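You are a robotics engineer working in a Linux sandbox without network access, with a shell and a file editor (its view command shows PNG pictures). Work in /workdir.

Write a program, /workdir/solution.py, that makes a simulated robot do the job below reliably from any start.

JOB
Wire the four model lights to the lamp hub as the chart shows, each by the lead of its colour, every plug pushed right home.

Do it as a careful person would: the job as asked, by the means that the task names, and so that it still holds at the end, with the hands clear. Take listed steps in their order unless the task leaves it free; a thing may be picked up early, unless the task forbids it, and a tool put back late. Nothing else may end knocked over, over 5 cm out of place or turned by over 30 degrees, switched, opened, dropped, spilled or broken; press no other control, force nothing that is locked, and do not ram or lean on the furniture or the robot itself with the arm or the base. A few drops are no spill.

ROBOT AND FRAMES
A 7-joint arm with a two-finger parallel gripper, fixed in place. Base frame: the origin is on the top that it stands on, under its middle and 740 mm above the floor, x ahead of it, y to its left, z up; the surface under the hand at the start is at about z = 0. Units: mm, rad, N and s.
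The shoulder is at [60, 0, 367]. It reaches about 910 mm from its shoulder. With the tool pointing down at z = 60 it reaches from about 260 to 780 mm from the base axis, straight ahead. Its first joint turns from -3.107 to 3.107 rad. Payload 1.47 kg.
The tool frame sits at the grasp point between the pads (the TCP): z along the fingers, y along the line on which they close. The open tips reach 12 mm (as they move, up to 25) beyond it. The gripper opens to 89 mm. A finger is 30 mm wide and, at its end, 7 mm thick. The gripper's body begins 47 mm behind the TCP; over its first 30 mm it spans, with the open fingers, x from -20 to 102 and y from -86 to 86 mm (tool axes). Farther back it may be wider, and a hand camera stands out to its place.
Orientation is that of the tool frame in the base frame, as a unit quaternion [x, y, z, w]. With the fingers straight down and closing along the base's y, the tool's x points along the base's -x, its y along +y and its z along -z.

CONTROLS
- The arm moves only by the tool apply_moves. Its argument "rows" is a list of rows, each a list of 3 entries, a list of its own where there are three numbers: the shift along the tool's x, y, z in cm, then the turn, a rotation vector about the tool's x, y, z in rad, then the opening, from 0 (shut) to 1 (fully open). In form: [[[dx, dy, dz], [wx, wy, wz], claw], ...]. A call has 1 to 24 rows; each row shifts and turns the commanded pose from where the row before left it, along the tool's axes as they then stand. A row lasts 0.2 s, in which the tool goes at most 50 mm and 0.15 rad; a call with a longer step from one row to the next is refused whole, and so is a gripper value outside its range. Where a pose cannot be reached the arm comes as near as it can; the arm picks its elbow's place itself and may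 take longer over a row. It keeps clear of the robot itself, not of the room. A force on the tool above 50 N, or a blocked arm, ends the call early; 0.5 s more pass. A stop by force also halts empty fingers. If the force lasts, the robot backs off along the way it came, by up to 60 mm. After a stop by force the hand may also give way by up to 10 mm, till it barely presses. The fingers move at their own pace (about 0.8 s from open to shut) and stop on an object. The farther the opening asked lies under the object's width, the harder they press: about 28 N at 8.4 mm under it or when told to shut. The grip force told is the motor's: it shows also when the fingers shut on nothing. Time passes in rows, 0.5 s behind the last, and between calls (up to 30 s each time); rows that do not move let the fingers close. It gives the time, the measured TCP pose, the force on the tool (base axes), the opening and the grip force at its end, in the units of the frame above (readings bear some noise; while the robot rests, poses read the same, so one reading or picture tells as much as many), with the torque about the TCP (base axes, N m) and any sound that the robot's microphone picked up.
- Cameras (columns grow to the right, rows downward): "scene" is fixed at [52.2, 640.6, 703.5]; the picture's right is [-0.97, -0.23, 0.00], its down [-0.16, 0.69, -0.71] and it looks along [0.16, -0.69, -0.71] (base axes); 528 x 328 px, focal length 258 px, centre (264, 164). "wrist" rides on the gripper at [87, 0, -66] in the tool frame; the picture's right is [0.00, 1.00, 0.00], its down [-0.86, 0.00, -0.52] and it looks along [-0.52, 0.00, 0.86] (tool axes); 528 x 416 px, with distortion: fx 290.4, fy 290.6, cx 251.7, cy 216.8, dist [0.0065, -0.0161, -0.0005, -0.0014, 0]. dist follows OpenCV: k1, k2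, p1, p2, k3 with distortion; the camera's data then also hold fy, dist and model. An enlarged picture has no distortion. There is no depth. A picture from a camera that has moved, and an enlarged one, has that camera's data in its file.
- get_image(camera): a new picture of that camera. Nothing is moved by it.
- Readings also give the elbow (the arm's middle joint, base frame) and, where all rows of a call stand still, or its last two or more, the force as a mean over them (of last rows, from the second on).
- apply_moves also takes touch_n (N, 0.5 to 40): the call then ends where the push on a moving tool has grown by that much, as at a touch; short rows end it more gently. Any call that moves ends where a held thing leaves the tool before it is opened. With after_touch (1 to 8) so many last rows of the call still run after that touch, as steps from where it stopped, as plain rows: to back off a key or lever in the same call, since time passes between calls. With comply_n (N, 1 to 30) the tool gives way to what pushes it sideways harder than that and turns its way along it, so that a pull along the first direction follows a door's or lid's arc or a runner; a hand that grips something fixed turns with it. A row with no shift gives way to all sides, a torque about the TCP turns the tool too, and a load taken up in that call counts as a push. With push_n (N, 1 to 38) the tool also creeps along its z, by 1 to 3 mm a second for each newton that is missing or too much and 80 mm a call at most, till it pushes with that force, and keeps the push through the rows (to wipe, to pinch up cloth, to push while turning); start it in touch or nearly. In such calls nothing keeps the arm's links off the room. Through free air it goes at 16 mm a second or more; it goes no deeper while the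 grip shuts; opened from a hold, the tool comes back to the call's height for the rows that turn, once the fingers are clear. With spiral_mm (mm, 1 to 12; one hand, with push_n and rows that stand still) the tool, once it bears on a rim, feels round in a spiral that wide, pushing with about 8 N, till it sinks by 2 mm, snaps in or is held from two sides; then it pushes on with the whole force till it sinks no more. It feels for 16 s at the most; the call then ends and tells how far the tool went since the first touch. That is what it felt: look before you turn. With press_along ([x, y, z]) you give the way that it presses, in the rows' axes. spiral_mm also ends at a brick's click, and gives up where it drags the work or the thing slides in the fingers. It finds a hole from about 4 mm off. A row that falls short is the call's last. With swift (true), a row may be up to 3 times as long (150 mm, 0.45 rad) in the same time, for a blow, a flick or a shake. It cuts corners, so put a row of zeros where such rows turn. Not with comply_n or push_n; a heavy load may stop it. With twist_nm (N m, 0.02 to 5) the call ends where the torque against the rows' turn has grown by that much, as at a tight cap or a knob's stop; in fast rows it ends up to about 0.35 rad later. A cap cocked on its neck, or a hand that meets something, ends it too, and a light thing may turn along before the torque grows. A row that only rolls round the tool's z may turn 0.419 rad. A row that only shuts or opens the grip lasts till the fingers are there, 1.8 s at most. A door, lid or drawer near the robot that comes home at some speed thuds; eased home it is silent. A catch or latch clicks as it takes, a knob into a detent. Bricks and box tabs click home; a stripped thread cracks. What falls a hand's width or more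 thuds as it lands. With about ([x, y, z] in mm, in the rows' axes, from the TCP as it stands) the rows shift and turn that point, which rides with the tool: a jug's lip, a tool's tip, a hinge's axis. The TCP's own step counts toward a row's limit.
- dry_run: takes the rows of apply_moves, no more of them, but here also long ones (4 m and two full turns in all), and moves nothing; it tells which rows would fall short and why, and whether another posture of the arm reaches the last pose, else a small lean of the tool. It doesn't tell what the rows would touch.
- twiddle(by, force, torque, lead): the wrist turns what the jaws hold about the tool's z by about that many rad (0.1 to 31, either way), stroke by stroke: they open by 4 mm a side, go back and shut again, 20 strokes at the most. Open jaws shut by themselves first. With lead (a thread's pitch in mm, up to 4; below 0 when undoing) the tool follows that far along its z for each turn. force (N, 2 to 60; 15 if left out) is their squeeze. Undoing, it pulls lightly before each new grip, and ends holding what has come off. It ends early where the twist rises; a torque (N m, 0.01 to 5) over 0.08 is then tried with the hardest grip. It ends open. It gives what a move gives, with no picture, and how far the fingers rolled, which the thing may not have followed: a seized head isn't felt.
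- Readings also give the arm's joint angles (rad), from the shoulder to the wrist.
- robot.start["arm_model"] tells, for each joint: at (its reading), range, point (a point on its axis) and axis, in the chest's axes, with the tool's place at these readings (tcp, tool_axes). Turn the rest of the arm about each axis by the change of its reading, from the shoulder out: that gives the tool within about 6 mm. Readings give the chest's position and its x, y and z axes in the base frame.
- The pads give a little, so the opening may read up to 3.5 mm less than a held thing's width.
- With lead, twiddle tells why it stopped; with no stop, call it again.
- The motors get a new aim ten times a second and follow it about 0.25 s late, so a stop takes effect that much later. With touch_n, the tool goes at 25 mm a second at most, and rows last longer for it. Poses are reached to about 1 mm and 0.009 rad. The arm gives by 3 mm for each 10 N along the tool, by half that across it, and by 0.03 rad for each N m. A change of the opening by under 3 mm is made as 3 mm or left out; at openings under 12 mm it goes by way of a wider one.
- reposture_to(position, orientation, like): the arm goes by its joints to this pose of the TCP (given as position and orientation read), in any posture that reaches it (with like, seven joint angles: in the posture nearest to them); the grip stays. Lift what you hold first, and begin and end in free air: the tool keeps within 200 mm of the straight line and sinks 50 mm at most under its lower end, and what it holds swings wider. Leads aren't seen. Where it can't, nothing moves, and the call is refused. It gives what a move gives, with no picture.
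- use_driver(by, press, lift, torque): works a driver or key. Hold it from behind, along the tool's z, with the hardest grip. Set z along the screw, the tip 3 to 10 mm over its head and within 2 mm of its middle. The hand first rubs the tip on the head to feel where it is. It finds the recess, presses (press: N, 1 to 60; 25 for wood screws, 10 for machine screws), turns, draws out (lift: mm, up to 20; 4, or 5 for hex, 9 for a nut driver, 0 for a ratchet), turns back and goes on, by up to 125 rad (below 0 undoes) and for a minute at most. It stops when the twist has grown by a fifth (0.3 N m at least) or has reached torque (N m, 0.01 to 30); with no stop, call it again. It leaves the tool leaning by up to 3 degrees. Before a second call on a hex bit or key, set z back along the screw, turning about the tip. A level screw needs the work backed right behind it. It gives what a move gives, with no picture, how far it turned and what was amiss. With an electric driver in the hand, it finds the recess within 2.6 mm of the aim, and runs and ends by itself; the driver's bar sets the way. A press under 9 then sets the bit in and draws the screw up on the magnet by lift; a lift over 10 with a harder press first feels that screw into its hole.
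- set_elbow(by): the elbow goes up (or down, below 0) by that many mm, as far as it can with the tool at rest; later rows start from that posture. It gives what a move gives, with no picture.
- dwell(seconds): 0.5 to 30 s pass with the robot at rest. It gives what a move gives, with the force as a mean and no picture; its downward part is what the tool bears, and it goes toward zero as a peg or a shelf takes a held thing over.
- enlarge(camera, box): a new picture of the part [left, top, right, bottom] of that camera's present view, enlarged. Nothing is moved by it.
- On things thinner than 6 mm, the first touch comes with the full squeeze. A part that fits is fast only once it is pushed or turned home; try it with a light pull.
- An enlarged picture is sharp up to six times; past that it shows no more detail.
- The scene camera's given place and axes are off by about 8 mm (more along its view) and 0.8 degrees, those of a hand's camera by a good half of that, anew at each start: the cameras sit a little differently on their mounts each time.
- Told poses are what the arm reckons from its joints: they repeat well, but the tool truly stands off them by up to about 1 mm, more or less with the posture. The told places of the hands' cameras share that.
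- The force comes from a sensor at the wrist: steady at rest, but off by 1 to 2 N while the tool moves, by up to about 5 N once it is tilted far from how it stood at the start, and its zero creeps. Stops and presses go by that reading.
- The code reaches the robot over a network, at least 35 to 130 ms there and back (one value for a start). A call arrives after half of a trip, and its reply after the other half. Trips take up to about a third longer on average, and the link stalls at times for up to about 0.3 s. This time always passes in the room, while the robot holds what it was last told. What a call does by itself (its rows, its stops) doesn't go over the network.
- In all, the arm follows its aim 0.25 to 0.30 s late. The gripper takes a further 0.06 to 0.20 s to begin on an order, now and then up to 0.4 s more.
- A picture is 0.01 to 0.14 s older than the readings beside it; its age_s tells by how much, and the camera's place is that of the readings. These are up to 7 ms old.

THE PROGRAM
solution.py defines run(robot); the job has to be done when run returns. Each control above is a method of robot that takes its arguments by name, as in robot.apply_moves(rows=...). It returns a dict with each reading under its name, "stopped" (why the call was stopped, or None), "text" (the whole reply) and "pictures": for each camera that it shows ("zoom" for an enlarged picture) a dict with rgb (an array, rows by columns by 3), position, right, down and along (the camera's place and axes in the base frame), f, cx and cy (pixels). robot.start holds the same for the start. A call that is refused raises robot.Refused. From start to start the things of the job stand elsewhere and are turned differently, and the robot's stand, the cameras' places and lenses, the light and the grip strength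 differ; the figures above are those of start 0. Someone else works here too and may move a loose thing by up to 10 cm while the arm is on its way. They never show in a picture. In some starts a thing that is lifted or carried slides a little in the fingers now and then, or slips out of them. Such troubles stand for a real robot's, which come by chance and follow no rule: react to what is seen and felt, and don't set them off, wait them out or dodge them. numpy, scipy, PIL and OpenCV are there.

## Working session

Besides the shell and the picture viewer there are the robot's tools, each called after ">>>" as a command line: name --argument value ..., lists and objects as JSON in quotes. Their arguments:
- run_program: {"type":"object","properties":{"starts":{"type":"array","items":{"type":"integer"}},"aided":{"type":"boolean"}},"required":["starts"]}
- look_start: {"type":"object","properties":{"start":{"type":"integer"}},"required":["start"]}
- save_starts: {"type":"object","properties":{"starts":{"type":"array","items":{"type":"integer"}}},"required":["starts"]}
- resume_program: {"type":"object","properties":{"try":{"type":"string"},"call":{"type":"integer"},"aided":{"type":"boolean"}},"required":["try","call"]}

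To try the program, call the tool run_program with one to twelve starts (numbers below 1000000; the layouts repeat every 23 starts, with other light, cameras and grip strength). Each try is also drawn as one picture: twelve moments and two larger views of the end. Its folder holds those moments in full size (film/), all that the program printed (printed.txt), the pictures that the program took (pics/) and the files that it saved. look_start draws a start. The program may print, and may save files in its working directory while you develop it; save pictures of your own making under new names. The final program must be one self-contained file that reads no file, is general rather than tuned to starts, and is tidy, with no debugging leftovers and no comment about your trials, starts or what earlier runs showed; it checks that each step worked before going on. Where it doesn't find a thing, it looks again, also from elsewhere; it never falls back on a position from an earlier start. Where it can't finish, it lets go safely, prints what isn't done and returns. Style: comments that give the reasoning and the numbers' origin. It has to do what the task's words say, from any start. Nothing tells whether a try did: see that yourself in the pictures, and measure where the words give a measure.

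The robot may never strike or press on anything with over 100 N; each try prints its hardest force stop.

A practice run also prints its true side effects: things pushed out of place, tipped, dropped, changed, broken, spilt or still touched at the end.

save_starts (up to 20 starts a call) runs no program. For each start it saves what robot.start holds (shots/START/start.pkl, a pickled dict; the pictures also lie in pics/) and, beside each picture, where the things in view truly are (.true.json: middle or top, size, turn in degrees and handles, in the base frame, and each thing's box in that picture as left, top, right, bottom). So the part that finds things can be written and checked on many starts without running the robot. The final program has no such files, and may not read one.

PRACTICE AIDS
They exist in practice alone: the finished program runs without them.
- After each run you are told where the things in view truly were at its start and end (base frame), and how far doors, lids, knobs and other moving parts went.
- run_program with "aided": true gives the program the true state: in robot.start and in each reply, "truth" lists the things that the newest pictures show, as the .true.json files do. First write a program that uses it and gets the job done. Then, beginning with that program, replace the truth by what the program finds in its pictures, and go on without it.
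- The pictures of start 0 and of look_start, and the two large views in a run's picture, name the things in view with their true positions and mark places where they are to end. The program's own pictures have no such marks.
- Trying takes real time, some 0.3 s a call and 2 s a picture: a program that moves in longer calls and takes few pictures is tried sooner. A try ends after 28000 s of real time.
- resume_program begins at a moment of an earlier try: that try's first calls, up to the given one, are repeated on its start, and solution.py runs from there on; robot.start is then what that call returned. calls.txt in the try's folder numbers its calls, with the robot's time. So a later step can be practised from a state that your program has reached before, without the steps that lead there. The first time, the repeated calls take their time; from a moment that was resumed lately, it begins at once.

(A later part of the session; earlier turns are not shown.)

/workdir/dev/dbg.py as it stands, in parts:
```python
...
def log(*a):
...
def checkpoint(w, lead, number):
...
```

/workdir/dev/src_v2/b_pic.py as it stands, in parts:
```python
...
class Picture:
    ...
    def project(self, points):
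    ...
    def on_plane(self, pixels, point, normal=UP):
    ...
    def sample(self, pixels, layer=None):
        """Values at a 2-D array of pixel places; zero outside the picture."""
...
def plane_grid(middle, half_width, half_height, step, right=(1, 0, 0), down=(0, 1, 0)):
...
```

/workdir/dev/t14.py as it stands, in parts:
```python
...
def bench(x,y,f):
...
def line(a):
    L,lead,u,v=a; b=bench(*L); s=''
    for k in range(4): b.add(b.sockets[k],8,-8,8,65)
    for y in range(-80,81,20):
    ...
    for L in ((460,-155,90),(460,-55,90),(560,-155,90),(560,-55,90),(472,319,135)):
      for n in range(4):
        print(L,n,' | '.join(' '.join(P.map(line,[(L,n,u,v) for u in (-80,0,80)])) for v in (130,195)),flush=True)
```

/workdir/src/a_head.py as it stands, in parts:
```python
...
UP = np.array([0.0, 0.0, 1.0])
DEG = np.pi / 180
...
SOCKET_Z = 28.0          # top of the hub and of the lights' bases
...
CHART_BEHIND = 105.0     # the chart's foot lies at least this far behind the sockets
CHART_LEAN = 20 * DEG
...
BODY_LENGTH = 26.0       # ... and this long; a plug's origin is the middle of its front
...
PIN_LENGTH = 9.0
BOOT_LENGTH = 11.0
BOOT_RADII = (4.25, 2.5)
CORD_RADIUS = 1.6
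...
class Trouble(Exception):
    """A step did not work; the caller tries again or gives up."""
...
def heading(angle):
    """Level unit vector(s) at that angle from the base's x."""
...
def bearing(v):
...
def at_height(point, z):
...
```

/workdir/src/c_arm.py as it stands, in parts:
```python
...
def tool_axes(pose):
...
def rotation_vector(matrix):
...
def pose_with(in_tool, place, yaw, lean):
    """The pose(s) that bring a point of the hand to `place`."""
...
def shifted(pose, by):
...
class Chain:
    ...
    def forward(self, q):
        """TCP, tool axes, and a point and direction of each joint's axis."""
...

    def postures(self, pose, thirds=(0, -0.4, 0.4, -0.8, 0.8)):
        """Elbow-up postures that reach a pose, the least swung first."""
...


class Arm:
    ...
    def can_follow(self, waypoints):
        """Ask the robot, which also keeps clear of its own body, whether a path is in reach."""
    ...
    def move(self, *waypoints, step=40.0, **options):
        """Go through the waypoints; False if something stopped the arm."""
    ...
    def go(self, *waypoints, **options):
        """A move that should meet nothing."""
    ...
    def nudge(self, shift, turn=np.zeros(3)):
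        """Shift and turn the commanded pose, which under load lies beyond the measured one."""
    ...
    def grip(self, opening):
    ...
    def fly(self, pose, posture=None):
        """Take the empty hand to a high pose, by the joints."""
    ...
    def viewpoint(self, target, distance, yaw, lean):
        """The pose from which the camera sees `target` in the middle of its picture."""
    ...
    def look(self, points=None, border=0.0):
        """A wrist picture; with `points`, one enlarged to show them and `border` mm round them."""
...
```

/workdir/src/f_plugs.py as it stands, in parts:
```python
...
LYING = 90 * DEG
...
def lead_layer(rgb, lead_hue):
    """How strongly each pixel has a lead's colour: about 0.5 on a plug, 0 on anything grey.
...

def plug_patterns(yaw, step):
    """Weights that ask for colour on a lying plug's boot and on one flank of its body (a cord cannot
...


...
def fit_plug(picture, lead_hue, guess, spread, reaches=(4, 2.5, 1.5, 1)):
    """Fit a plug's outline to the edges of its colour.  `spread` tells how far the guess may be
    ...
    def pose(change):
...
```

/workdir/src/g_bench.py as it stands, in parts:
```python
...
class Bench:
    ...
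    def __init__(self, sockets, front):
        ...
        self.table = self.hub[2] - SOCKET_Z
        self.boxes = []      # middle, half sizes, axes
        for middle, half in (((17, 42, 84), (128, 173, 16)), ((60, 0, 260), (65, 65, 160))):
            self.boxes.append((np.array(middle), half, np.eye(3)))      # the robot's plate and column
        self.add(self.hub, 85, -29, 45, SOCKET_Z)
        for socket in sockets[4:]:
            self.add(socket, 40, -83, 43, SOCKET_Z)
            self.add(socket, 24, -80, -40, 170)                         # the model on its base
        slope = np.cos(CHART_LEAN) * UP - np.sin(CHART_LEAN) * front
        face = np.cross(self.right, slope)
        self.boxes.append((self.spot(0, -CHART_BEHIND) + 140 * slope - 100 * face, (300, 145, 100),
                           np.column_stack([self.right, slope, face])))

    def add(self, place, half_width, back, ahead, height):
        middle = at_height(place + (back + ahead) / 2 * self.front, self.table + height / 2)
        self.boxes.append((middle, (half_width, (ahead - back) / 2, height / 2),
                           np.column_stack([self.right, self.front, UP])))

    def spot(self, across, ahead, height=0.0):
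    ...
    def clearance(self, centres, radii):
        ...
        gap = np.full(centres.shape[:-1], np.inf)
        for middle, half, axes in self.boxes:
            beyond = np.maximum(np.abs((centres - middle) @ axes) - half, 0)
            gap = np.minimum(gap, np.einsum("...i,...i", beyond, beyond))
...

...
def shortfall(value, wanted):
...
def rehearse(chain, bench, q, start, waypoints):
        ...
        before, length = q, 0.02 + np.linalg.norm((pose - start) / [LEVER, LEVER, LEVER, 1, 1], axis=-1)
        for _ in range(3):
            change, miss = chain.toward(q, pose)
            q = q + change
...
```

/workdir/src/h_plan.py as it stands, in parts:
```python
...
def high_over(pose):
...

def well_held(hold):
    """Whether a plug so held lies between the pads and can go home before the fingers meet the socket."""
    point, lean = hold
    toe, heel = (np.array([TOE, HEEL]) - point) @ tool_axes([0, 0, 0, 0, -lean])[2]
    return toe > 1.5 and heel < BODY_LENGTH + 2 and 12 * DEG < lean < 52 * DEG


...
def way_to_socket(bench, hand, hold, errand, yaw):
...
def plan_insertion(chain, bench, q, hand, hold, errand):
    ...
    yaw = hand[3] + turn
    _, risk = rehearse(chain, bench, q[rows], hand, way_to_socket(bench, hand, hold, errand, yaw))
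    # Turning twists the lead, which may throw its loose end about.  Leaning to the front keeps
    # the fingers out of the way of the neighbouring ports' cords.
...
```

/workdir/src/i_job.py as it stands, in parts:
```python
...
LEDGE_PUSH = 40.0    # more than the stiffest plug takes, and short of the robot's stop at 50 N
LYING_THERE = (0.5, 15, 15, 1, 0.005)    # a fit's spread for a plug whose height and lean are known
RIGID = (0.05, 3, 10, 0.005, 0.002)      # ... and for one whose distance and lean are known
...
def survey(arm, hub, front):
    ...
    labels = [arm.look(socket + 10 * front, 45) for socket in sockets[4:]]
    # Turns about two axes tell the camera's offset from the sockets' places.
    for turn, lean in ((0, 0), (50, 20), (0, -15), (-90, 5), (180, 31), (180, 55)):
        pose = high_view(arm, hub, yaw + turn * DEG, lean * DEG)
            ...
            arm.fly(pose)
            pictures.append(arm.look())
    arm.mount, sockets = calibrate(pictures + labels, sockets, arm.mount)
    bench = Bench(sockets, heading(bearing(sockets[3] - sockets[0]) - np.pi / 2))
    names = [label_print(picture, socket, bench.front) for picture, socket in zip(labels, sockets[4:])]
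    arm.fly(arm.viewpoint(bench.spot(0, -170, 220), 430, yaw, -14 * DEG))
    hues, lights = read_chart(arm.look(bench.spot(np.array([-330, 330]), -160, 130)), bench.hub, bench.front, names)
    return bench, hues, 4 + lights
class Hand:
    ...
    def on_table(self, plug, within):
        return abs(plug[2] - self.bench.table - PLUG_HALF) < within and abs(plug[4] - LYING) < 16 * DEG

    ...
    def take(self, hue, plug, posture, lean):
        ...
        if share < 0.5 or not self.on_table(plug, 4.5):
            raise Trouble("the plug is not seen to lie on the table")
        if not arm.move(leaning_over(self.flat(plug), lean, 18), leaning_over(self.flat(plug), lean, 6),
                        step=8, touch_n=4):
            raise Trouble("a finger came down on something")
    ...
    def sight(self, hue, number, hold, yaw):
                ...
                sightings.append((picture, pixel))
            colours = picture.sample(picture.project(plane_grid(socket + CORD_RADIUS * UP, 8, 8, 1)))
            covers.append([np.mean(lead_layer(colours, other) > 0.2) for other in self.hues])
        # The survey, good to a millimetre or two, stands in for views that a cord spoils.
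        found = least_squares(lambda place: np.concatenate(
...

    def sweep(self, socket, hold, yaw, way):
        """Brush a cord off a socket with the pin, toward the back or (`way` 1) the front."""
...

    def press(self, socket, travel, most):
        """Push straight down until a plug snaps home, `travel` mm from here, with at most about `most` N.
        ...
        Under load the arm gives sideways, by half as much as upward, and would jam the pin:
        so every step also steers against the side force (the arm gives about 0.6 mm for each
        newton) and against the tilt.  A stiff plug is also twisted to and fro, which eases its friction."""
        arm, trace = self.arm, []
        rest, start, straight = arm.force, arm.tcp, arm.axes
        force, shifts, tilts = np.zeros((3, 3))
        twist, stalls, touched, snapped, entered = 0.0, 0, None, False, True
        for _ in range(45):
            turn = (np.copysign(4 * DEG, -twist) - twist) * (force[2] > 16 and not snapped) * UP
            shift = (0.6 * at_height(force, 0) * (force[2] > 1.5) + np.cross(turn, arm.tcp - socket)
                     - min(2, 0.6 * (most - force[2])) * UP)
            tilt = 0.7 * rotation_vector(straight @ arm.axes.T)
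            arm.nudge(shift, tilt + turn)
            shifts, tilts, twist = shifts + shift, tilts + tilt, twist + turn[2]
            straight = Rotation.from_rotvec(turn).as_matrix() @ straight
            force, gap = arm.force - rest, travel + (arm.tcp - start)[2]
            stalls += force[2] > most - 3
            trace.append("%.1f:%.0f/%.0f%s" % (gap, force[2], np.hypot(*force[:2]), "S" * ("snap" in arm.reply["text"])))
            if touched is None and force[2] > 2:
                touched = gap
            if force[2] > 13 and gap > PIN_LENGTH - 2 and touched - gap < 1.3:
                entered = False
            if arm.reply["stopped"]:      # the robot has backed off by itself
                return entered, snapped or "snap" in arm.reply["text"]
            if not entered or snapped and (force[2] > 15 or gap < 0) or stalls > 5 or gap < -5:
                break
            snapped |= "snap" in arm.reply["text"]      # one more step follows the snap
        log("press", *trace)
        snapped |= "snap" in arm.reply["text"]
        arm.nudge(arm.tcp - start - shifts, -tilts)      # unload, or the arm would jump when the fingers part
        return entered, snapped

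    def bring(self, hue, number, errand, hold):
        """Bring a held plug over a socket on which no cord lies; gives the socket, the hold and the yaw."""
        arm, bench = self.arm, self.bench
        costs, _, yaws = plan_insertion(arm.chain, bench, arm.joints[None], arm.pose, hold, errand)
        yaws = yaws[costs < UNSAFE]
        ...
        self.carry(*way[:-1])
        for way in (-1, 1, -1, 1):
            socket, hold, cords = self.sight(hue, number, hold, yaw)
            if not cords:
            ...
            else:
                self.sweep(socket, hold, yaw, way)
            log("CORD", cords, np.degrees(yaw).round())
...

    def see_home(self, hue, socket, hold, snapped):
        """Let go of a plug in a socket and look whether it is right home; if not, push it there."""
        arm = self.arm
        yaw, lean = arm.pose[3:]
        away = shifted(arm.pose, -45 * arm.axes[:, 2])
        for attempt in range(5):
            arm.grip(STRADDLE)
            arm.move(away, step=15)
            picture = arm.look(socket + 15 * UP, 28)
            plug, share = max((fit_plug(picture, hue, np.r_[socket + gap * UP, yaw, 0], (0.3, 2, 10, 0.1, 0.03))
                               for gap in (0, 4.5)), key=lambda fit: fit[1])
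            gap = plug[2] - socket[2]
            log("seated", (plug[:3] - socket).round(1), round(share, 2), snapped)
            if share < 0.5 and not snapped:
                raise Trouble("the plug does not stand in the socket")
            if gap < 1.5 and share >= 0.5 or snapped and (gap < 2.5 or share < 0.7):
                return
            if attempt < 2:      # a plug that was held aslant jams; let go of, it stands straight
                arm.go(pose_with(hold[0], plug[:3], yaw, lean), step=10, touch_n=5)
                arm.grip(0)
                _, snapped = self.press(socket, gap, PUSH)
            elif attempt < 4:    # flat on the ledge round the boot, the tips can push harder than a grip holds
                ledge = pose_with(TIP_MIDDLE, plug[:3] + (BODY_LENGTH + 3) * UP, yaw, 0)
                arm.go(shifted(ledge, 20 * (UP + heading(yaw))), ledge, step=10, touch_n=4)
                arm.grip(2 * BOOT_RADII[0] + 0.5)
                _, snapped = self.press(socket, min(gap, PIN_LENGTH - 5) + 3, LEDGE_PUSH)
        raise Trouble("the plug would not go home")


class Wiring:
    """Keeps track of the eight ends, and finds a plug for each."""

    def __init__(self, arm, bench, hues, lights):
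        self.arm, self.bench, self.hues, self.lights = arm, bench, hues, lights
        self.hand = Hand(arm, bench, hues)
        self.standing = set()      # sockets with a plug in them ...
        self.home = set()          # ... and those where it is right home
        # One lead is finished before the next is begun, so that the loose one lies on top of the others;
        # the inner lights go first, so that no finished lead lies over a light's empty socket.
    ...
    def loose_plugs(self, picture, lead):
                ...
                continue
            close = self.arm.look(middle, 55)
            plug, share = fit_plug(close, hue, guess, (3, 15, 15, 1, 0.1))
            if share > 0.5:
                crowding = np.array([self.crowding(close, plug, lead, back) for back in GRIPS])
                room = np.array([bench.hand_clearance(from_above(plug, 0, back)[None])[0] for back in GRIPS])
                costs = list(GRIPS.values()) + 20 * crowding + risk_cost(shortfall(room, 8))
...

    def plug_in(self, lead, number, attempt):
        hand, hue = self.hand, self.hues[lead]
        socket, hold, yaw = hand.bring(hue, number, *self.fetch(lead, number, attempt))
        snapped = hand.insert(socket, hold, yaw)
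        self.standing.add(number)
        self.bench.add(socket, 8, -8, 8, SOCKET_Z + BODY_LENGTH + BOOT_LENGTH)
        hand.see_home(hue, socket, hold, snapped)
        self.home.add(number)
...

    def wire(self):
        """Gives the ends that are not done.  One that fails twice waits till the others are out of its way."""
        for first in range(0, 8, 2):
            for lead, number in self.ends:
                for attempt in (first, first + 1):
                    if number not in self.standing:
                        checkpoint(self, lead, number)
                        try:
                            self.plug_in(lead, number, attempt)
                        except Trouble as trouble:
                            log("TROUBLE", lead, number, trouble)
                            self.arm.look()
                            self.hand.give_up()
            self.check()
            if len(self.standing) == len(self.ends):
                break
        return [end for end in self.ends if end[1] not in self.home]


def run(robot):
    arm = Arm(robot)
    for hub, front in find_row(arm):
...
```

View /workdir/v/a.png

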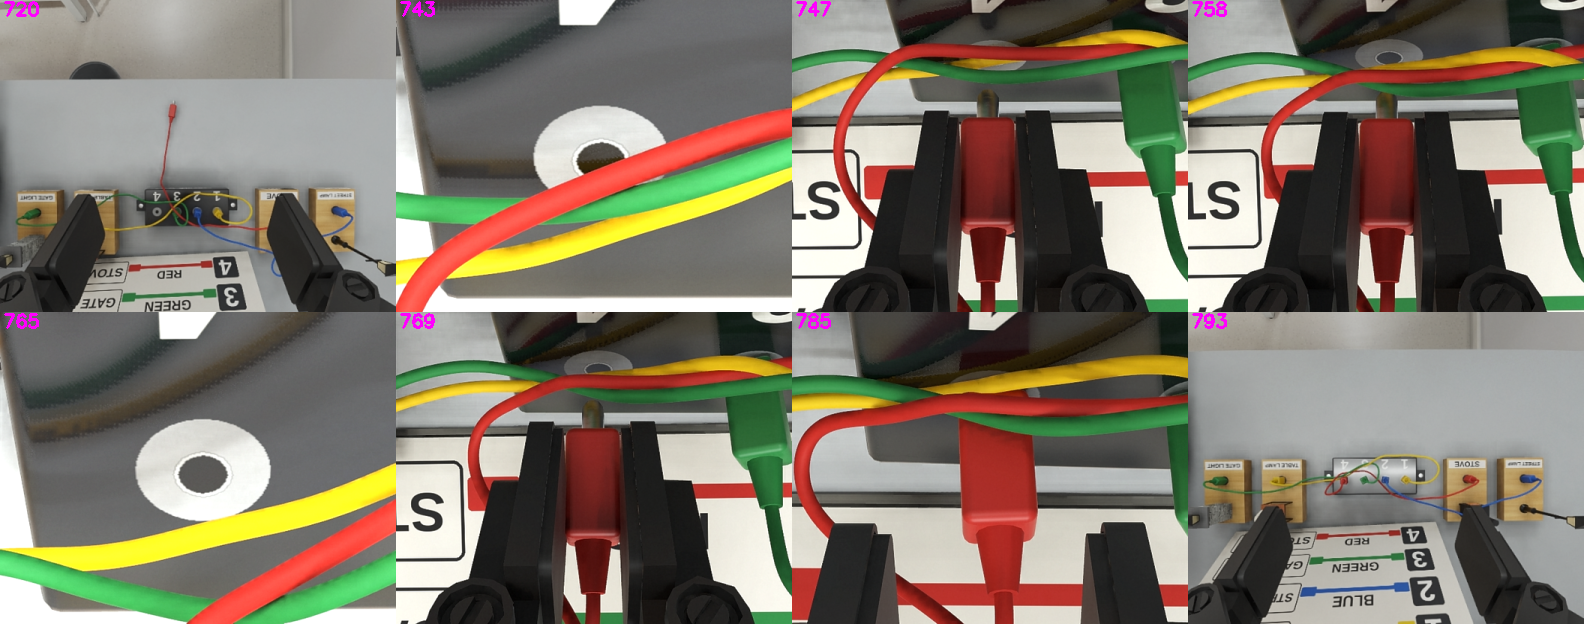

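```bash
cd /workdir && grep -h seated runs/02[028]_*/log.txt runs/021_*/log.txt | sed -E 's/.*seated \[ *([-0-9.]+) +([-0-9.]+) +([-0-9.]+) *\] ([0-9.]+) (.*)/\3 \4 \5/' | sort -n | tr '\n' ';' | sed 's/ True//g'; echo; grep -h " hold " runs/02[28]_*/log.txt | awk '{print $NF}' | sort -n | head -12 | tr '\n' ' '; echo; grep -h " sight " runs/02[28]_*/log.txt | awk '{print $NF}' | sort -n | head -12| tr '\n' ' '
```

```text
-1. 1.0;-0.6 1.0;-0.5 0.62;-0.5 0.78;-0.4 1.0;-0.3 0.59;-0.3 0.99;-0.2 0.71;-0.2 1.0;-0.2 1.0;-0.2 1.0;-0.2 1.0;-0.1 0.67;-0.1 0.72;-0.1 0.85;-0.1 0.86;-0.1 0.86;-0.1 1.0;-0.1 1.0;-0.1 1.0;-0.1 1.0;-0.1 1.0;-0.1 1.0;-0.1 1.0;-0.1 1.0;-0. 0.82;-0. 1.0;-0. 1.0;-0. 1.0;0. 0.96;0. 1.0;0. 1.0;0.1 0.82;0.1 0.97;0.1 1.0;0.1 1.0;0.1 1.0;0.1 1.0;0.1 1.0;0.1 1.0;0.1 1.0;0.1 1.0;0.2 0.62;0.2 0.91;0.2 0.91;0.2 1.0;0.2 1.0;0.2 1.0;0.2 1.0;0.2 1.0;0.2 1.0;0.2 1.0;0.3 0.59;0.3 0.84;0.3 0.9;0.3 0.93;0.3 1.0;0.3 1.0;0.3 1.0;0.3 1.0;0.3 1.0;0.4 0.71;0.4 0.87;0.4 0.87;0.4 0.88;0.4 0.92;0.4 0.94;0.4 0.97;0.4 1.0;0.4 1.0;0.4 1.0;0.4 1.0;0.5 0.86;0.5 0.97;0.5 1.0;0.5 1.0;0.5 1.0;0.5 1.0;0.5 1.0;0.6 0.97;0.6 0.97;0.6 1.0;0.6 1.0;0.6 1.0;0.7 0.86;0.7 0.99;0.7 1.0;0.7 1.0;0.7 1.0;0.8 0.88;0.8 0.89;0.8 1.0;0.8 1.0;0.8 1.0;0.8 1.0;0.9 0.65;1.5 0.77;1.6 0.6 False;2.4 0.83;3.1 1.0 False;3.4 0.61;3.6 0.88 False;
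0.64 0.67 0.67 0.67 0.7 0.72 0.75 0.75 0.76 0.77 0.77 0.78 
0.5 0.5 0.51 0.51 0.53 0.53 0.54 0.54 0.55 0.57 0.59 0.6 
```

```bash
cd /workdir && cp -r src dev/src_v3 && python3 - <<'EOF'
import re
def sub(p,a,b,n=1):
    s=open(p).read(); assert a in s,(p,a); open(p,'w').write(s.replace(a,b) if n==0 else s.replace(a,b,n))
sub('src/c_arm.py','''    def postures(self, pose''','''    def reserve(self, q):
        """How much farther the wrist could get from the shoulder before the elbow is straight."""
        joints = self.forward(q)[2][:, [1, 3, 5]]
        upper, fore, span = np.linalg.norm(joints - np.roll(joints, -1, 1), axis=2).T
        return upper + fore - span

    def postures(self, pose''')
sub('src/h_plan.py','''    _, risk = rehearse(chain, bench, q[rows], hand, way_to_socket(bench, hand, hold, errand, yaw))
''','''    q, risk = rehearse(chain, bench, q[rows], hand, way_to_socket(bench, hand, hold, errand, yaw))
    # To push, the arm must aim some 15 mm beyond where it is, which it cannot at full stretch.
    risk = np.maximum(risk, 1.3 * shortfall(chain.reserve(q), 30))
''')
sub('src/h_plan.py','''def well_held(hold):
    """Whether a plug so held lies between the pads and can go home before the fingers meet the socket."""
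    point, lean = hold
    toe, heel = (np.array([TOE, HEEL]) - point) @ tool_axes([0, 0, 0, 0, -lean])[2]
    return toe > 1.5 and heel < BODY_LENGTH + 2 and 12 * DEG < lean < 52 * DEG
''','''def toe_height(hold):
    """How far the fingers stay above the socket when a plug so held is home."""
    point, lean = hold
    return (TOE - point) @ tool_axes([0, 0, 0, 0, -lean])[2]


def well_held(hold):
    """Whether a plug so held lies between the pads, and goes in far enough to stand before they meet the socket."""
    return -2.5 < toe_height(hold) < BODY_LENGTH / 2 and 10 * DEG < hold[1] < 55 * DEG
''')
p='src/g_bench.py'
sub(p,'''        self.boxes = []      # middle, half sizes, axes
        for middle, half in (((17, 42, 84), (128, 173, 16)), ((60, 0, 260), (65, 65, 160))):
            self.boxes.append((np.array(middle), half, np.eye(3)))      # the robot's plate and column
        self.add(self.hub, 85, -29, 45, SOCKET_Z)
        for socket in sockets[4:]:
            self.add(socket, 40, -83, 43, SOCKET_Z)
            self.add(socket, 24, -80, -40, 170)                         # the model on its base
        slope = np.cos(CHART_LEAN) * UP - np.sin(CHART_LEAN) * front
        face = np.cross(self.right, slope)
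        self.boxes.append((self.spot(0, -CHART_BEHIND) + 140 * slope - 100 * face, (300, 145, 100),
                           np.column_stack([self.right, slope, face])))

    def add(self, place, half_width, back, ahead, height):
        middle = at_height(place + (back + ahead) / 2 * self.front, self.table + height / 2)
        self.boxes.append((middle, (half_width, (ahead - back) / 2, height / 2),
                           np.column_stack([self.right, self.front, UP])))
''','''        self.standing = set()      # the sockets with a plug in them
        # A box is its middle, its half sizes and its axes.
        self.plugs = [self.box(socket, 8, -8, 8, SOCKET_Z + BODY_LENGTH + BOOT_LENGTH) for socket in sockets]
        self.bases = [self.box(self.hub, 85, -29, 45, SOCKET_Z),
                      *(self.box(socket, 40, -83, 43, SOCKET_Z) for socket in sockets[4:])]
        models = [self.box(socket, 24, -80, -40, 170) for socket in sockets[4:]]
        slope = np.cos(CHART_LEAN) * UP - np.sin(CHART_LEAN) * front
        face = np.cross(self.right, slope)
        chart = (self.spot(0, -CHART_BEHIND) + 140 * slope - 100 * face, (300, 145, 100),
                 np.column_stack([self.right, slope, face]))
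        plate, column = ((17, 42, 84), (128, 173, 16), np.eye(3)), ((60, 0, 260), (65, 65, 160), np.eye(3))
        self.boxes = [*self.bases, *models, chart, plate, column]      # the last two are the robot's

    def box(self, place, half_width, back, ahead, height):
        middle = at_height(place + (back + ahead) / 2 * self.front, self.table + height / 2)
        return middle, (half_width, (ahead - back) / 2, height / 2), np.column_stack([self.right, self.front, UP])

    def on_base(self, point):
        """Whether a point is over the hub or a light's base."""
        return any((np.abs((point - middle) @ axes) < half)[:2].all() for middle, half, axes in self.bases)
''')
sub(p,"for middle, half, axes in self.boxes:\n            beyond","for middle, half, axes in self.boxes + [self.plugs[n] for n in self.standing]:\n            beyond")
p='src/i_job.py'
sub(p,'''    # Turns about two axes tell the camera's offset from the sockets' places.
''','''    # Turns about two axes tell the camera's offset from the sockets' places, and near views its offset in depth.
''')
sub(p,'''            pictures.append(arm.look())
    arm.mount''','''            pictures.append(arm.look())
            near = arm.viewpoint(hub, 200, *pose[3:])
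            if lean < 10 and arm.can_follow([near]):
                arm.go(near)
                pictures.append(arm.look())
    arm.mount''')
sub(p,"abs(plug[4] - LYING) < 16 * DEG","-30 * DEG < plug[4] - LYING < 12 * DEG")
sub(p,'''            raise Trouble("the plug is not seen to lie on the table")
''','''            raise Trouble("the plug is not seen to lie on the table")
        lean = min(lean, plug[4] - 22 * DEG)      # a plug whose tail is up needs less
''')
s=open(p).read()
a=s.index('    def sweep('); b=s.index('    def press(')
s=s[:a]+'''    def sweep(self, socket, hold, yaw):
        """With the pin, push a cord off a socket and over the front edge."""
        first, last = (socket + (PIN_LENGTH + 1.2) * UP + reach * self.bench.front for reach in (-12, 55))
        self.carry(*(pose_with(hold[0], place, yaw, -hold[1])
                     for place in (socket + 60 * UP, first + 50 * UP, first, last, last + 60 * UP)))

    def brush(self, port, backward):
        """With the shut fingers, push the cords that lie over a port off the hub, whose edge then holds them."""
        arm, front = self.arm, self.bench.front
        first, last = (pose_with(TIP_MIDDLE, port + 1.2 * UP + reach * front, bearing(front), 0)
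                       for reach in ((60, -55) if backward else (-30, 65)))
        arm.grip(0)
        arm.fly(high_over(first))
        arm.go(shifted(first, 70 * UP))
        arm.move(first, last, step=10, touch_n=4)
        arm.go(shifted(arm.pose, 100 * UP), step=15)

'''+s[b:]
a=s.index('        force, shifts, tilts = np.zeros((3, 3))'); b=s.index('    def bring(')
s=s[:a]+'''        force, shifts, tilts = np.zeros((3, 3))
        twist, stalls, aim, touched, snapped, entered = 0.0, 0, travel, None, False, True
        for _ in range(45):
            turn = (np.copysign(4 * DEG, -twist) - twist) * (force[2] > 16 and not snapped) * UP
            shift = (GIVE * at_height(force, 0) * (force[2] > 1.5) + np.cross(turn, arm.tcp - socket)
                     - min(2, GIVE * (most - force[2])) * UP)
            tilt = 0.7 * rotation_vector(straight @ arm.axes.T)
            arm.nudge(shift, tilt + turn)
            if arm.reply["stopped"]:      # the robot has backed off by itself
                return entered, snapped or "snap" in arm.reply["text"]
            shifts, tilts, twist = shifts + shift, tilts + tilt, twist + turn[2]
            straight = Rotation.from_rotvec(turn).as_matrix() @ straight
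            force, gap = arm.force - rest, travel + (arm.tcp - start)[2]
            stalls += force[2] > most - 3 or gap - GIVE * force[2] > aim - 0.3
            aim = min(aim, gap - GIVE * force[2])
            trace.append("%.1f:%.0f/%.0f%s" % (gap, force[2], np.hypot(*force[:2]), "S" * ("snap" in arm.reply["text"])))
            if touched is None and force[2] > 2:
                touched = gap
            if force[2] > 13 and gap > PIN_LENGTH - 2 and touched - gap < 1.3:
                entered = False
            if not entered or snapped and (force[2] > 15 or gap < 0) or stalls > 7 or gap < -5:
                break
            snapped |= "snap" in arm.reply["text"]      # one more step follows the snap
        log("press", *trace)
        snapped |= "snap" in arm.reply["text"]
        # Unload, or the arm would jump when the fingers part.
        limit = GIVE * np.abs(force) + 2
        arm.nudge(np.clip(arm.tcp - start - shifts, -limit, limit), np.clip(-tilts, -0.08, 0.08))
        return entered, snapped

'''+s[b:]
s=s.replace('''so every step also steers against the side force (the arm gives about 0.6 mm for each
        newton) and against the tilt.  A stiff plug is also twisted to and fro, which eases its friction."""''','''so every step also steers against the side force and the tilt.
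        A stiff plug is also twisted to and fro, which eases its friction."""''')
s=s.replace("LYING_THERE = (0.5","GIVE = 0.6           # mm that the arm and the pads yield for each newton\nLYING_THERE = (0.5",1)
s=s.replace("        for way in (-1, 1, -1, 1):\n            socket, hold, cords","        for _ in range(3):\n            socket, hold, cords")
s=s.replace("self.sweep(socket, hold, yaw, way)","self.sweep(socket, hold, yaw)")
a=s.index('    def see_home('); b=s.index('class Wiring')
s=s[:a]+'''    def see_home(self, hue, socket, hold, snapped):
        """Let go of a plug in a socket and look whether it is right home; if not, push it there.
        One that snapped and yet stands high has a cord caught under it, and is pulled out again."""
        arm = self.arm
        yaw, lean = arm.pose[3:]
        away = shifted(arm.pose, -45 * arm.axes[:, 2])
        for attempt in range(5):
            arm.grip(STRADDLE)
            arm.move(away, step=15)
            picture = arm.look(socket + 15 * UP, 28)
            plug, share = max((fit_plug(picture, hue, np.r_[socket + gap * UP, yaw, 0], (0.3, 2, 10, 0.1, 0.03))
                               for gap in (0, 4.5)), key=lambda fit: fit[1])
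            gap = plug[2] - socket[2]
            log("seated", (plug[:3] - socket).round(1), round(share, 2), snapped)
            if share < 0.5 and not snapped:
                raise Trouble("the plug does not stand in the socket")
            if gap < 1.2 or snapped and (gap < 1.8 or share < 0.55):
                return
            if attempt in (2, 3) and not snapped:
                # Flat on the ledge round the boot, the tips can push harder than a grip holds.
                ledge = pose_with(TIP_MIDDLE, plug[:3] + (BODY_LENGTH + 3) * UP, yaw, 0)
                arm.go(shifted(ledge, 20 * (UP + heading(yaw))), ledge, step=10, touch_n=4)
                arm.grip(2 * BOOT_RADII[0] + 0.5)
                _, snapped = self.press(socket, min(gap, PIN_LENGTH - 5) + 3, LEDGE_PUSH)
                continue
            # A plug that was held aslant jams; let go of, it stands straight, and can be gripped anew.
            arm.go(pose_with(hold[0], plug[:3] + (TOE_CLEAR - toe_height(hold)) * UP, yaw, lean), step=10, touch_n=5)
            arm.grip(0)
            if attempt == 4 or snapped and attempt:
                break
            snapped |= self.press(socket, gap, PUSH)[1]
        arm.move(shifted(arm.pose, 30 * UP), step=3)
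        raise Trouble("the plug would not go home")


'''+s[b:]
s=s.replace('''        self.standing = set()      # sockets with a plug in them ...
        self.home = set()          # ... and those where it is right home
''','''        self.standing = bench.standing
        self.home = set()      # the sockets in which a plug was seen to be right home
''')
s=s.replace('''        self.bench.add(socket, 8, -8, 8, SOCKET_Z + BODY_LENGTH + BOOT_LENGTH)
''','')
s=s.replace('''            close = self.arm.look(middle, 55)
''','''            close = self.arm.look(middle, 55)
            raised = picture.on_plane(picture.project(middle), middle + SOCKET_Z * UP)
            if bench.on_base(raised):      # it has been dragged on to the hub or a light
                guess = shifted(guess, raised - middle)
''')
s=s.replace('''    def plug_in(self, lead, number, attempt):
        hand, hue = self.hand, self.hues[lead]
''','''    def clear_port(self, port):
        """If cords lie over a port, brush them away: a wired lead's to the back, a loose one's to the front."""
        socket = self.bench.sockets[port]
        for _ in itertools.islice(self.views(40), 1):
            covers = cords_on(self.arm.look(socket, 25), socket, 12, self.hues)
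            log("port", covers.round(2)) if covers.max() > 0 else None
            wired = [lead in self.standing and light in self.standing for lead, light in enumerate(self.lights)]
            if covers.max() > 0.04:
                self.hand.brush(socket, covers[wired].any())

    def plug_in(self, lead, number, attempt):
        hand, hue = self.hand, self.hues[lead]
        if number == lead:
            self.clear_port(number)
''')
s=s.replace('''            colours = picture.sample(picture.project(plane_grid(socket + CORD_RADIUS * UP, 8, 8, 1)))
            covers.append([np.mean(lead_layer(colours, other) > 0.2) for other in self.hues])
''','''            covers.append(cords_on(picture, socket, 8, self.hues))
''')
a=s.index('    def wire('); b=s.index('def run(robot)')
s=s[:a]+'''    def wire(self):
        """Gives the ends that are not done.  One that fails four times waits till the others are out of its way."""
        for first in (0, 4, 8):
            for (lead, number), attempt in itertools.product(self.ends, range(first, first + 4)):
                if number not in self.standing:
                    checkpoint(self, lead, number)
                    try:
                        self.plug_in(lead, number, attempt)
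                    except (Trouble, self.arm.robot.Refused) as trouble:
                        log("TROUBLE", lead, number, trouble)
                        self.arm.look()
                        self.hand.give_up()
                        if number in self.standing:
                            self.check()
            self.check()
            if len(self.standing) == len(self.ends):
                break
        return [end for end in self.ends if end[1] not in self.home]


'''+s[b:]
open(p,'w').write(s)
sub('src/f_plugs.py','''def plug_patterns(''','''def cords_on(picture, socket, reach, hues):
    """For each lead, the share of a square round a socket that it covers in a picture."""
    colours = picture.sample(picture.project(plane_grid(socket + CORD_RADIUS * UP, reach, reach, 1)))
    return np.array([np.mean(lead_layer(colours, hue) > 0.2) for hue in hues])


def plug_patterns(''')
sub('dev/t14.py',"for k in range(4): b.add(b.sockets[k],8,-8,8,65)","b.standing|={0,1,2,3}")
sub('dev/t14.py',"for n in range(4):\n        print","for n in map(int,sys.argv[1]):\n        print")
EOF
sh mk.sh; cd dev && cd .. && time PYTHONPATH=dev python3 dev/t14.py 13
```

```text
1558 solution.pyTraceback (most recent call last):
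  File "/workdir/dev/t14.py", line 1, in <module>
    from util import *
  File "/workdir/dev/util.py", line 1, in <module>
    import json,glob,sys,numpy as np,cv2,os
ModuleNotFoundError: No module named 'cv2'

real	0m0.157s
user	0m0.178s
sys	0m0.031s
```

```bash
cd /workdir && time python3 dev/t14.py 13
```

```text
(460, -155, 90) 1 .44....34 .......2. ......31. | 53121412. ..311110. ...611003
(460, -155, 90) 3 .33....34 .......2. ......31. | 23111412. ..211110. ...511003
(460, -55, 90) 1 557....23 .......20 ......311 | 642114114 ..6311101 ...711001
(460, -55, 90) 3 357....23 .......20 ......311 | 632114114 ..5211101 ...511001
(560, -155, 90) 1 434...... 84.....4. .4....436 | 434224... 43232233. ..543221.
(560, -155, 90) 3 113...... .3.....3. .3....317 | 211113... 12111113. ..431100.
(560, -55, 90) 1 344...... 65.....3. 6.....421 | 343224... 42322223. ..5521112
(560, -55, 90) 3 223...... 34.....2. 7.....311 | 122113... 41111112. ..4311001
(472, 319, 135) 1 445...... 54.....4. ......433 | 434334... 44332224. ..4532223
(472, 319, 135) 3 123...... 53.....3. .9....311 | 221113... 31111114. ..3311002
real	1m48.344s
user	2m43.100s
sys	0m0.249s
```

>>> run_program --starts '[30,33,34,35,36,37,38,39]'

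```text
start 30: the program ran to its end; ended at 1019 s after 594 calls; force stops 0; side effects: none; picture: runs/031_start30/film.png
truly, at the start (base frame, mm): blue lead middle [321.0, -16.0, 2.0]; blue plug middle [443.0, 29.0, 7.0], turned 134.0 degrees; blue plug middle [452.0, -19.0, 7.0], turned -129.0 degrees; red lead middle [256.0, 121.0, 2.0]; red plug middle [391.0, 125.0, 7.0], turned -1.0 degrees; red plug middle [376.0, 78.0, 7.0], turned -108.0 degrees; yellow lead middle [694.0, -9.0, 2.0]; yellow plug middle [568.0, 23.0, 7.0], turned -146.0 degrees; yellow plug middle [564.0, -26.0, 7.0], turned 9.0 degrees; green lead middle [752.0, 108.0, 2.0]; green plug middle [618.0, 90.0, 7.0], turned 118.0 degrees; green plug middle [640.0, 46.0, 7.0], turned 135.0 degrees
truly, at the end (base frame, mm): blue lead middle [599.0, -120.0, 56.0]; blue plug middle [760.0, -105.0, 42.0], turned 14.0 degrees; blue plug middle [480.0, -105.0, 42.0], turned -100.0 degrees; red lead middle [517.0, -148.0, 45.0]; red plug middle [645.0, -105.0, 42.0], turned -95.0 degrees; red plug middle [400.0, -105.0, 42.0], turned -140.0 degrees; yellow lead middle [397.0, -150.0, 51.0]; yellow plug middle [275.0, -106.0, 42.0], turned 76.0 degrees; yellow plug middle [520.0, -105.0, 42.0], turned 115.0 degrees; green lead middle [299.0, -143.0, 62.0]; green plug middle [160.0, -105.0, 42.0], turned 30.0 degrees; green plug middle [440.0, -105.0, 42.0], turned 100.0 degrees; wiring chart middle [503.0, -307.0, 133.0], turned -179.0 degrees

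start 33: the program ran to its end; ended at 898 s after 557 calls; force stops 0; side effects: none; picture: runs/031_start33/film.png
truly, at the start (base frame, mm): blue lead middle [252.0, -16.0, 2.0]; blue plug middle [374.0, 28.0, 7.0], turned 136.0 degrees; blue plug middle [383.0, -20.0, 7.0], turned -127.0 degrees; red lead middle [276.0, 152.0, 2.0]; red plug middle [406.0, 115.0, 7.0], turned -117.0 degrees; red plug middle [378.0, 76.0, 7.0], turned -112.0 degrees; yellow lead middle [569.0, 73.0, 6.0]; yellow plug middle [443.0, 41.0, 7.0], turned -155.0 degrees; yellow plug middle [468.0, -1.0, 7.0], turned 13.0 degrees; green lead middle [635.0, 64.0, 2.0]; green plug middle [512.0, 118.0, 7.0], turned 26.0 degrees; green plug middle [508.0, 69.0, 7.0], turned 133.0 degrees
truly, at the end (base frame, mm): blue lead middle [618.0, -149.0, 80.0]; blue plug middle [760.0, -106.0, 42.0], turned -80.0 degrees; blue plug middle [480.0, -105.0, 42.0], turned -104.0 degrees; red lead middle [512.0, -144.0, 45.0]; red plug middle [645.0, -105.0, 42.0], turned -97.0 degrees; red plug middle [400.0, -105.0, 42.0], turned -121.0 degrees; yellow lead middle [399.0, -149.0, 54.0]; yellow plug middle [275.0, -105.0, 42.0], turned 80.0 degrees; yellow plug middle [520.0, -105.0, 42.0], turned 76.0 degrees; green lead middle [295.0, -150.0, 86.0]; green plug middle [160.0, -105.0, 42.0], turned 34.0 degrees; green plug middle [440.0, -105.0, 42.0], turned 109.0 degrees; wiring chart middle [459.0, -313.0, 133.0], turned 179.0 degrees
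TROUBLE 1 1 a change of posture was refused: it found no way there; nothing moved

start 34: the program ran to its end; ended at 887 s after 529 calls; force stops 0; side effects: none; picture: runs/031_start34/film.png
truly, at the start (base frame, mm): blue lead middle [255.0, -17.0, 2.0]; blue plug middle [377.0, 26.0, 7.0], turned 136.0 degrees; blue plug middle [386.0, -22.0, 7.0], turned -125.0 degrees; red lead middle [376.0, 180.0, -8.0]; red plug middle [497.0, 123.0, 7.0], turned -168.0 degrees; red plug middle [463.0, 89.0, 7.0], turned -156.0 degrees; yellow lead middle [626.0, -25.0, 2.0]; yellow plug middle [499.0, 21.0, 7.0], turned 174.0 degrees; yellow plug middle [498.0, -27.0, 7.0], turned -4.0 degrees; green lead middle [753.0, 62.0, 2.0]; green plug middle [627.0, 111.0, 7.0], turned 89.0 degrees; green plug middle [626.0, 62.0, 7.0], turned 107.0 degrees; wiring chart middle [515.0, -306.0, 133.0], turned -180.0 degrees
truly, at the end (base frame, mm): blue lead middle [671.0, -145.0, 80.0]; blue plug middle [810.0, -105.0, 42.0], turned -60.0 degrees; blue plug middle [530.0, -105.0, 42.0], turned -94.0 degrees; red lead middle [566.0, -154.0, 57.0]; red plug middle [695.0, -105.0, 42.0], turned -101.0 degrees; red plug middle [450.0, -105.0, 42.0], turned -146.0 degrees; yellow lead middle [447.0, -151.0, 49.0]; yellow plug middle [325.0, -105.0, 42.0], turned 80.0 degrees; yellow plug middle [570.0, -105.0, 42.0], turned 79.0 degrees; green lead middle [346.0, -155.0, 62.0]; green plug middle [210.0, -105.0, 42.0], turned 60.0 degrees; green plug middle [490.0, -105.0, 42.0], turned 95.0 degrees; wiring chart middle [515.0, -306.0, 133.0], turned -180.0 degrees

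start 35: the program ran to its end; ended at 945 s after 596 calls; force stops 0; side effects: none; picture: runs/031_start35/film.png
truly, at the start (base frame, mm): blue lead middle [419.0, 72.0, 2.0]; blue plug middle [552.0, 92.0, 7.0], turned 159.0 degrees; blue plug middle [543.0, 44.0, 7.0], turned 80.0 degrees; red lead middle [358.0, 166.0, 2.0]; red plug middle [492.0, 181.0, 7.0], turned 4.0 degrees; red plug middle [481.0, 133.0, 7.0], turned -103.0 degrees; yellow lead middle [778.0, 53.0, 2.0]; yellow plug middle [648.0, 88.0, 7.0], turned 174.0 degrees; yellow plug middle [652.0, 40.0, 7.0], turned 23.0 degrees; green lead middle [689.0, 112.0, 3.0]; green plug middle [576.0, 184.0, 7.0], turned 92.0 degrees; green plug middle [565.0, 137.0, 7.0], turned -102.0 degrees; wiring chart middle [565.0, -261.0, 133.0], turned 180.0 degrees
truly, at the end (base frame, mm): blue lead middle [723.0, -96.0, 70.0]; blue plug middle [861.0, -56.0, 42.0], turned -40.0 degrees; blue plug middle [580.0, -55.0, 42.0], turned -110.0 degrees; red lead middle [617.0, -102.0, 53.0]; red plug middle [745.0, -56.0, 42.0], turned -94.0 degrees; red plug middle [500.0, -55.0, 42.0], turned -139.0 degrees; yellow lead middle [489.0, -59.0, 57.0]; yellow plug middle [375.0, -55.0, 42.0], turned 91.0 degrees; yellow plug middle [619.0, -56.0, 42.0], turned 131.0 degrees; green lead middle [413.0, -48.0, 67.0]; green plug middle [540.0, -55.0, 42.0], turned 100.0 degrees; green plug middle [260.0, -55.0, 42.0], turned 60.0 degrees; wiring chart middle [565.0, -261.0, 133.0], turned 180.0 degrees
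TROUBLE 2 2 a move was stopped in row 2: the force on the tool changed by as much as was a

start 36: the program ran to its end; ended at 1020 s after 630 calls; force stops 0; side effects: none; picture: runs/031_start36/film.png
truly, at the start (base frame, mm): blue lead middle [355.0, 37.0, 2.0]; blue plug middle [489.0, 21.0, 7.0], turned 144.0 degrees; blue plug middle [468.0, -23.0, 7.0], turned 65.0 degrees; red lead middle [347.0, 114.0, 2.0]; red plug middle [482.0, 122.0, 7.0], turned 1.0 degrees; red plug middle [469.0, 75.0, 7.0], turned -106.0 degrees; yellow lead middle [785.0, -7.0, 2.0]; yellow plug middle [654.0, 27.0, 7.0], turned 175.0 degrees; yellow plug middle [658.0, -22.0, 7.0], turned 23.0 degrees; green lead middle [703.0, 82.0, 2.0]; green plug middle [571.0, 108.0, 7.0], turned 99.0 degrees; green plug middle [578.0, 60.0, 7.0], turned 117.0 degrees
truly, at the end (base frame, mm): blue lead middle [721.0, -148.0, 70.0]; blue plug middle [860.0, -105.0, 42.0], turned -47.0 degrees; blue plug middle [580.0, -105.0, 42.0], turned -96.0 degrees; red lead middle [617.0, -151.0, 53.0]; red plug middle [745.0, -105.0, 42.0], turned -95.0 degrees; red plug middle [500.0, -105.0, 42.0], turned -139.0 degrees; yellow lead middle [502.0, -150.0, 53.0]; yellow plug middle [375.0, -105.0, 42.0], turned 90.0 degrees; yellow plug middle [620.0, -105.0, 42.0], turned 129.0 degrees; green lead middle [404.0, -136.0, 66.0]; green plug middle [260.0, -105.0, 42.0], turned 70.0 degrees; green plug middle [540.0, -105.0, 42.0], turned 50.0 degrees; wiring chart middle [574.0, -311.0, 133.0], turned 178.0 degrees
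TROUBLE 1 4 the arm fell short of a pose
Not done: the lead of port 2 is not home in its light.

start 37: the program ran to its end; ended at 1083 s after 642 calls; force stops 0; side effects: none; picture: runs/031_start37/film.png
truly, at the start (base frame, mm): blue lead middle [287.0, -5.0, 2.0]; blue plug middle [418.0, 24.0, 7.0], turned 163.0 degrees; blue plug middle [413.0, -24.0, 7.0], turned 85.0 degrees; red lead middle [297.0, 108.0, 2.0]; red plug middle [431.0, 112.0, 7.0], turned 0.0 degrees; red plug middle [417.0, 65.0, 7.0], turned -108.0 degrees; yellow lead middle [642.0, 30.0, 2.0]; yellow plug middle [507.0, 37.0, 7.0], turned -174.0 degrees; yellow plug middle [521.0, -9.0, 7.0], turned 35.0 degrees; green lead middle [748.0, 151.0, 2.0]; green plug middle [617.0, 116.0, 7.0], turned 124.0 degrees; green plug middle [645.0, 76.0, 7.0], turned 111.0 degrees; wiring chart middle [510.0, -319.0, 133.0], turned 180.0 degrees
truly, at the end (base frame, mm): blue lead middle [663.0, -153.0, 77.0]; blue plug middle [810.0, -105.0, 42.0], turned -61.0 degrees; blue plug middle [530.0, -105.0, 42.0], turned -96.0 degrees; red lead middle [565.0, -146.0, 47.0]; red plug middle [695.0, -106.0, 42.0], turned -90.0 degrees; red plug middle [450.0, -105.0, 42.0], turned -141.0 degrees; yellow lead middle [449.0, -145.0, 44.0]; yellow plug middle [326.0, -104.0, 43.0], turned 83.0 degrees; yellow plug middle [570.0, -105.0, 42.0], turned 69.0 degrees; green lead middle [344.0, -154.0, 63.0]; green plug middle [210.0, -105.0, 42.0], turned 60.0 degrees; green plug middle [490.0, -105.0, 42.0], turned 99.0 degrees; wiring chart middle [510.0, -319.0, 133.0], turned 180.0 degrees
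TROUBLE 3 5 no safe way to the socket was found
TROUBLE 1 4 a move was stopped in row 11: the force on the tool changed by as much as was

start 38: the program ran to its end; ended at 1156 s after 693 calls; force stops 0; side effects: none; picture: runs/031_start38/film.png
truly, at the start (base frame, mm): blue lead middle [247.0, 12.0, 2.0]; blue plug middle [375.0, -28.0, 7.0], turned -27.0 degrees; blue plug middle [346.0, -67.0, 7.0], turned -16.0 degrees; red lead middle [332.0, -56.0, 4.0]; red plug middle [454.0, -6.0, 7.0], turned 8.0 degrees; red plug middle [459.0, -54.0, 7.0], turned 22.0 degrees; yellow lead middle [675.0, -41.0, 2.0]; yellow plug middle [540.0, -33.0, 7.0], turned -174.0 degrees; yellow plug middle [553.0, -80.0, 7.0], turned 34.0 degrees; green lead middle [542.0, 129.0, -7.0]; green plug middle [417.0, 80.0, 7.0], turned 153.0 degrees; green plug middle [449.0, 44.0, 7.0], turned 142.0 degrees; wiring chart middle [460.0, -369.0, 133.0], turned 180.0 degrees
truly, at the end (base frame, mm): blue lead middle [589.0, -141.0, 57.0]; blue plug middle [760.0, -155.0, 42.0], turned -80.0 degrees; blue plug middle [480.0, -155.0, 42.0], turned -110.0 degrees; red lead middle [518.0, -201.0, 62.0]; red plug middle [645.0, -155.0, 42.0], turned 0.0 degrees; red plug middle [400.0, -155.0, 42.0], turned -160.0 degrees; yellow lead middle [396.0, -109.0, 43.0]; yellow plug middle [275.0, -155.0, 42.0], turned 9.0 degrees; yellow plug middle [520.0, -155.0, 42.0], turned 145.0 degrees; green lead middle [295.0, -179.0, 59.0]; green plug middle [440.0, -155.0, 42.0], turned 99.0 degrees; green plug middle [160.0, -155.0, 42.0], turned 30.0 degrees; wiring chart middle [460.0, -369.0, 133.0], turned 180.0 degrees
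TROUBLE 2 2 the plug has shifted in the fingers
TROUBLE 2 2 a change of posture was refused: it found no way there; nothing moved
TROUBLE 2 2 a change of posture was refused: it found no way there; nothing moved

start 39: the program ran to its end; ended at 944 s after 583 calls; force stops 0; side effects: none; picture: runs/031_start39/film.png
truly, at the start (base frame, mm): blue lead middle [222.0, 245.0, 2.0]; blue plug middle [314.0, 344.0, 7.0], turned -162.0 degrees; blue plug middle [337.0, 301.0, 7.0], turned 119.0 degrees; red lead middle [231.0, 355.0, 2.0]; red plug middle [284.0, 479.0, 7.0], turned 65.0 degrees; red plug middle [320.0, 446.0, 7.0], turned -43.0 degrees; yellow lead middle [550.0, 533.0, 2.0]; yellow plug middle [439.0, 465.0, 7.0], turned -102.0 degrees; yellow plug middle [472.0, 428.0, 7.0], turned 56.0 degrees; green lead middle [441.0, 622.0, 2.0]; green plug middle [334.0, 540.0, 7.0], turned 148.0 degrees; green plug middle [375.0, 514.0, 7.0], turned 165.0 degrees; wiring chart middle [620.0, 189.0, 133.0], turned -135.0 degrees
truly, at the end (base frame, mm): blue lead middle [614.0, 407.0, 68.0]; blue plug middle [682.0, 534.0, 42.0], turned 19.0 degrees; blue plug middle [484.0, 336.0, 42.0], turned -55.0 degrees; red lead middle [545.0, 329.0, 52.0]; red plug middle [601.0, 452.0, 42.0], turned -35.0 degrees; red plug middle [428.0, 280.0, 42.0], turned -100.0 degrees; yellow lead middle [452.0, 313.0, 56.0]; yellow plug middle [339.0, 191.0, 42.0], turned 122.0 degrees; yellow plug middle [513.0, 364.0, 42.0], turned -179.0 degrees; green lead middle [383.0, 177.0, 77.0]; green plug middle [258.0, 110.0, 42.0], turned -55.0 degrees; green plug middle [456.0, 308.0, 42.0], turned 145.0 degrees; wiring chart middle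 [620.0, 189.0, 133.0], turned -135.0 degrees
TROUBLE 1 4 the arm fell short of a pose
Not done: the lead of port 2 is not home in its light.
```

```bash
cd /workdir; for s in 35 36 37 38 39; do echo "## $s"; grep -B5 -A1 "TROUBLE" runs/031_start$s/log.txt | grep -v "loose\|check" | sed -E 's/\.0\b//g; s/([0-9])\. /\1 /g; s/  */ /g' | awk '{ if ($2=="press") { printf "%s press n=%d", $1, NF-2; for(i=(NF>6?NF-3:3);i<=NF;i++) printf " %s",$i; print "" } else print }' | cut -c1-170; done; grep -h "port\|CORD\|SLID" runs/031_*/log.txt; grep "seated" runs/031_start37/log.txt
```

```text
## 35
[321] found [543.8 154.3 6.3] [118 90.1] 0.98 0.93
[326] hold 0 13.2 [-0 0.8 0.1] [-0.5 0.8 38.8] 30.2 0.93
[327] insert 1.22 [118 40 84.]
[338] sight [-0.7 -1 -0.4] 2 [-0 -0.4 -0.1] 0.64
[338] covers [[0.15, 0.25, 0.2], [0, 0, 0], [0, 0, 0], [0, 0, 0]]
[342] TROUBLE 2 2 a move was stopped in row 2: the force on the tool changed by as much as was asked
[360] == 2 2
## 36
[563] insert 1.78 [ 60 140 180.]
[575] sight [ 0.8 -0.4 -0.7] 2 [-0 0.1 0.1] 0.91
[592] press n=15 5:18/1 4.1:19/0 3.2:21/3S 3:21/1
[596] seated [-0.1 -0.2 1.8] 1 True
[615] press n=17 0.1:25/4 -0.2:21/7 -0.5:29/10 -0.7:19/10
[618] TROUBLE 1 4 the arm fell short of a pose
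## 37
[245] == 3 5
[250] plan [2.6] 52
[257] found [444.5 129 5.5] [63.8 89.6] 1 0.94
[262] hold 0.2 13.2 [-0 0.2 -0.2] [ 2.9 0.2 38.6] 38.3 0.99
[262] TROUBLE 3 5 no safe way to the socket was found
[268] == 3 5
--
[540] == 1 4
[545] plan [100.] None
[545] moving 2.12 5 3.141592653589793 [491 99.] [ 30 110.]
[552] found [435.4 32.4 6.3] [29.9 90.1] 1 1
[557] TROUBLE 1 4 a move was stopped in row 11: the force on the tool changed by as much as was asked
[565] == 1 4
## 38
[335] found [438.3 38.1 7 ] [211.9 89.6] 1 0.93
[340] hold 1 13.3 [-0 0.6 -0.2] [-0.9 0.6 38.6] 29.8 0.96
[341] insert 3.53 [212 370 99.]
[352] sight [-0.2 -0.1 -0.2] 3 [-0 -0.3 2.2] 0.51
[352] SLID [-0.1 -1 -3.1] 0.1 0.32
[352] TROUBLE 2 2 the plug has shifted in the fingers
[366] == 2 2
--
[377] moving 2.26 29 3.141592653589793 [539 51.] [212 130.]
[384] found [434.2 40.1 6.9] [211.8 85.6] 0.61 0.81
[400] plan [2.5 0.9] 60
[402] TROUBLE 2 2 a change of posture was refused: it found no way there; nothing moved
[403] == 2 2
[414] plan [0.9] 60
[416] TROUBLE 2 2 a change of posture was refused: it found no way there; nothing moved
[417] == 2 2
## 39
[408] found [310.5 459 5.9] [141.3 90.1] 1 0.93
[413] hold -0.1 13.3 [-0 0.2 -0.3] [ 3 0.2 38.9] 37.9 0.99
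[414] insert 2.79 [ 142 195 -135.]
[426] sight [ 1.2 0.5 -0.3] 3 [-0 -0.3 0.8] 0.91
[444] press n=16 4.7:17/0 2.1:16/2 0.6:19/5S 0.4:18/2
[447] TROUBLE 1 4 the arm fell short of a pose
[227] CORD [np.float32(3.450091)] 420.0
[380] SLID [-0.1  0.3 -1.6] 0.2 0.54
[196] port [0.11 0.   0.   0.  ]
[352] SLID [-0.1 -1.  -3.1] 0.1 0.32
[118] seated [-0.1 -0.   0.6] 1.0 True
[166] seated [-0.4  0.  -0.1] 1.0 True
[242] seated [ 0.1 -0.1  0.5] 1.0 True
[337] seated [-0.5  0.   0.9] 0.95 True
[413] seated [-0.3 -0.1  0.7] 0.99 True
[459] seated [ 0.  -0.1 -0.2] 0.6 True
[537] seated [-0.3 -0.1  0.8] 1.0 True
[635] seated [-0.1 -0.1  0.2] 1.0 True
```

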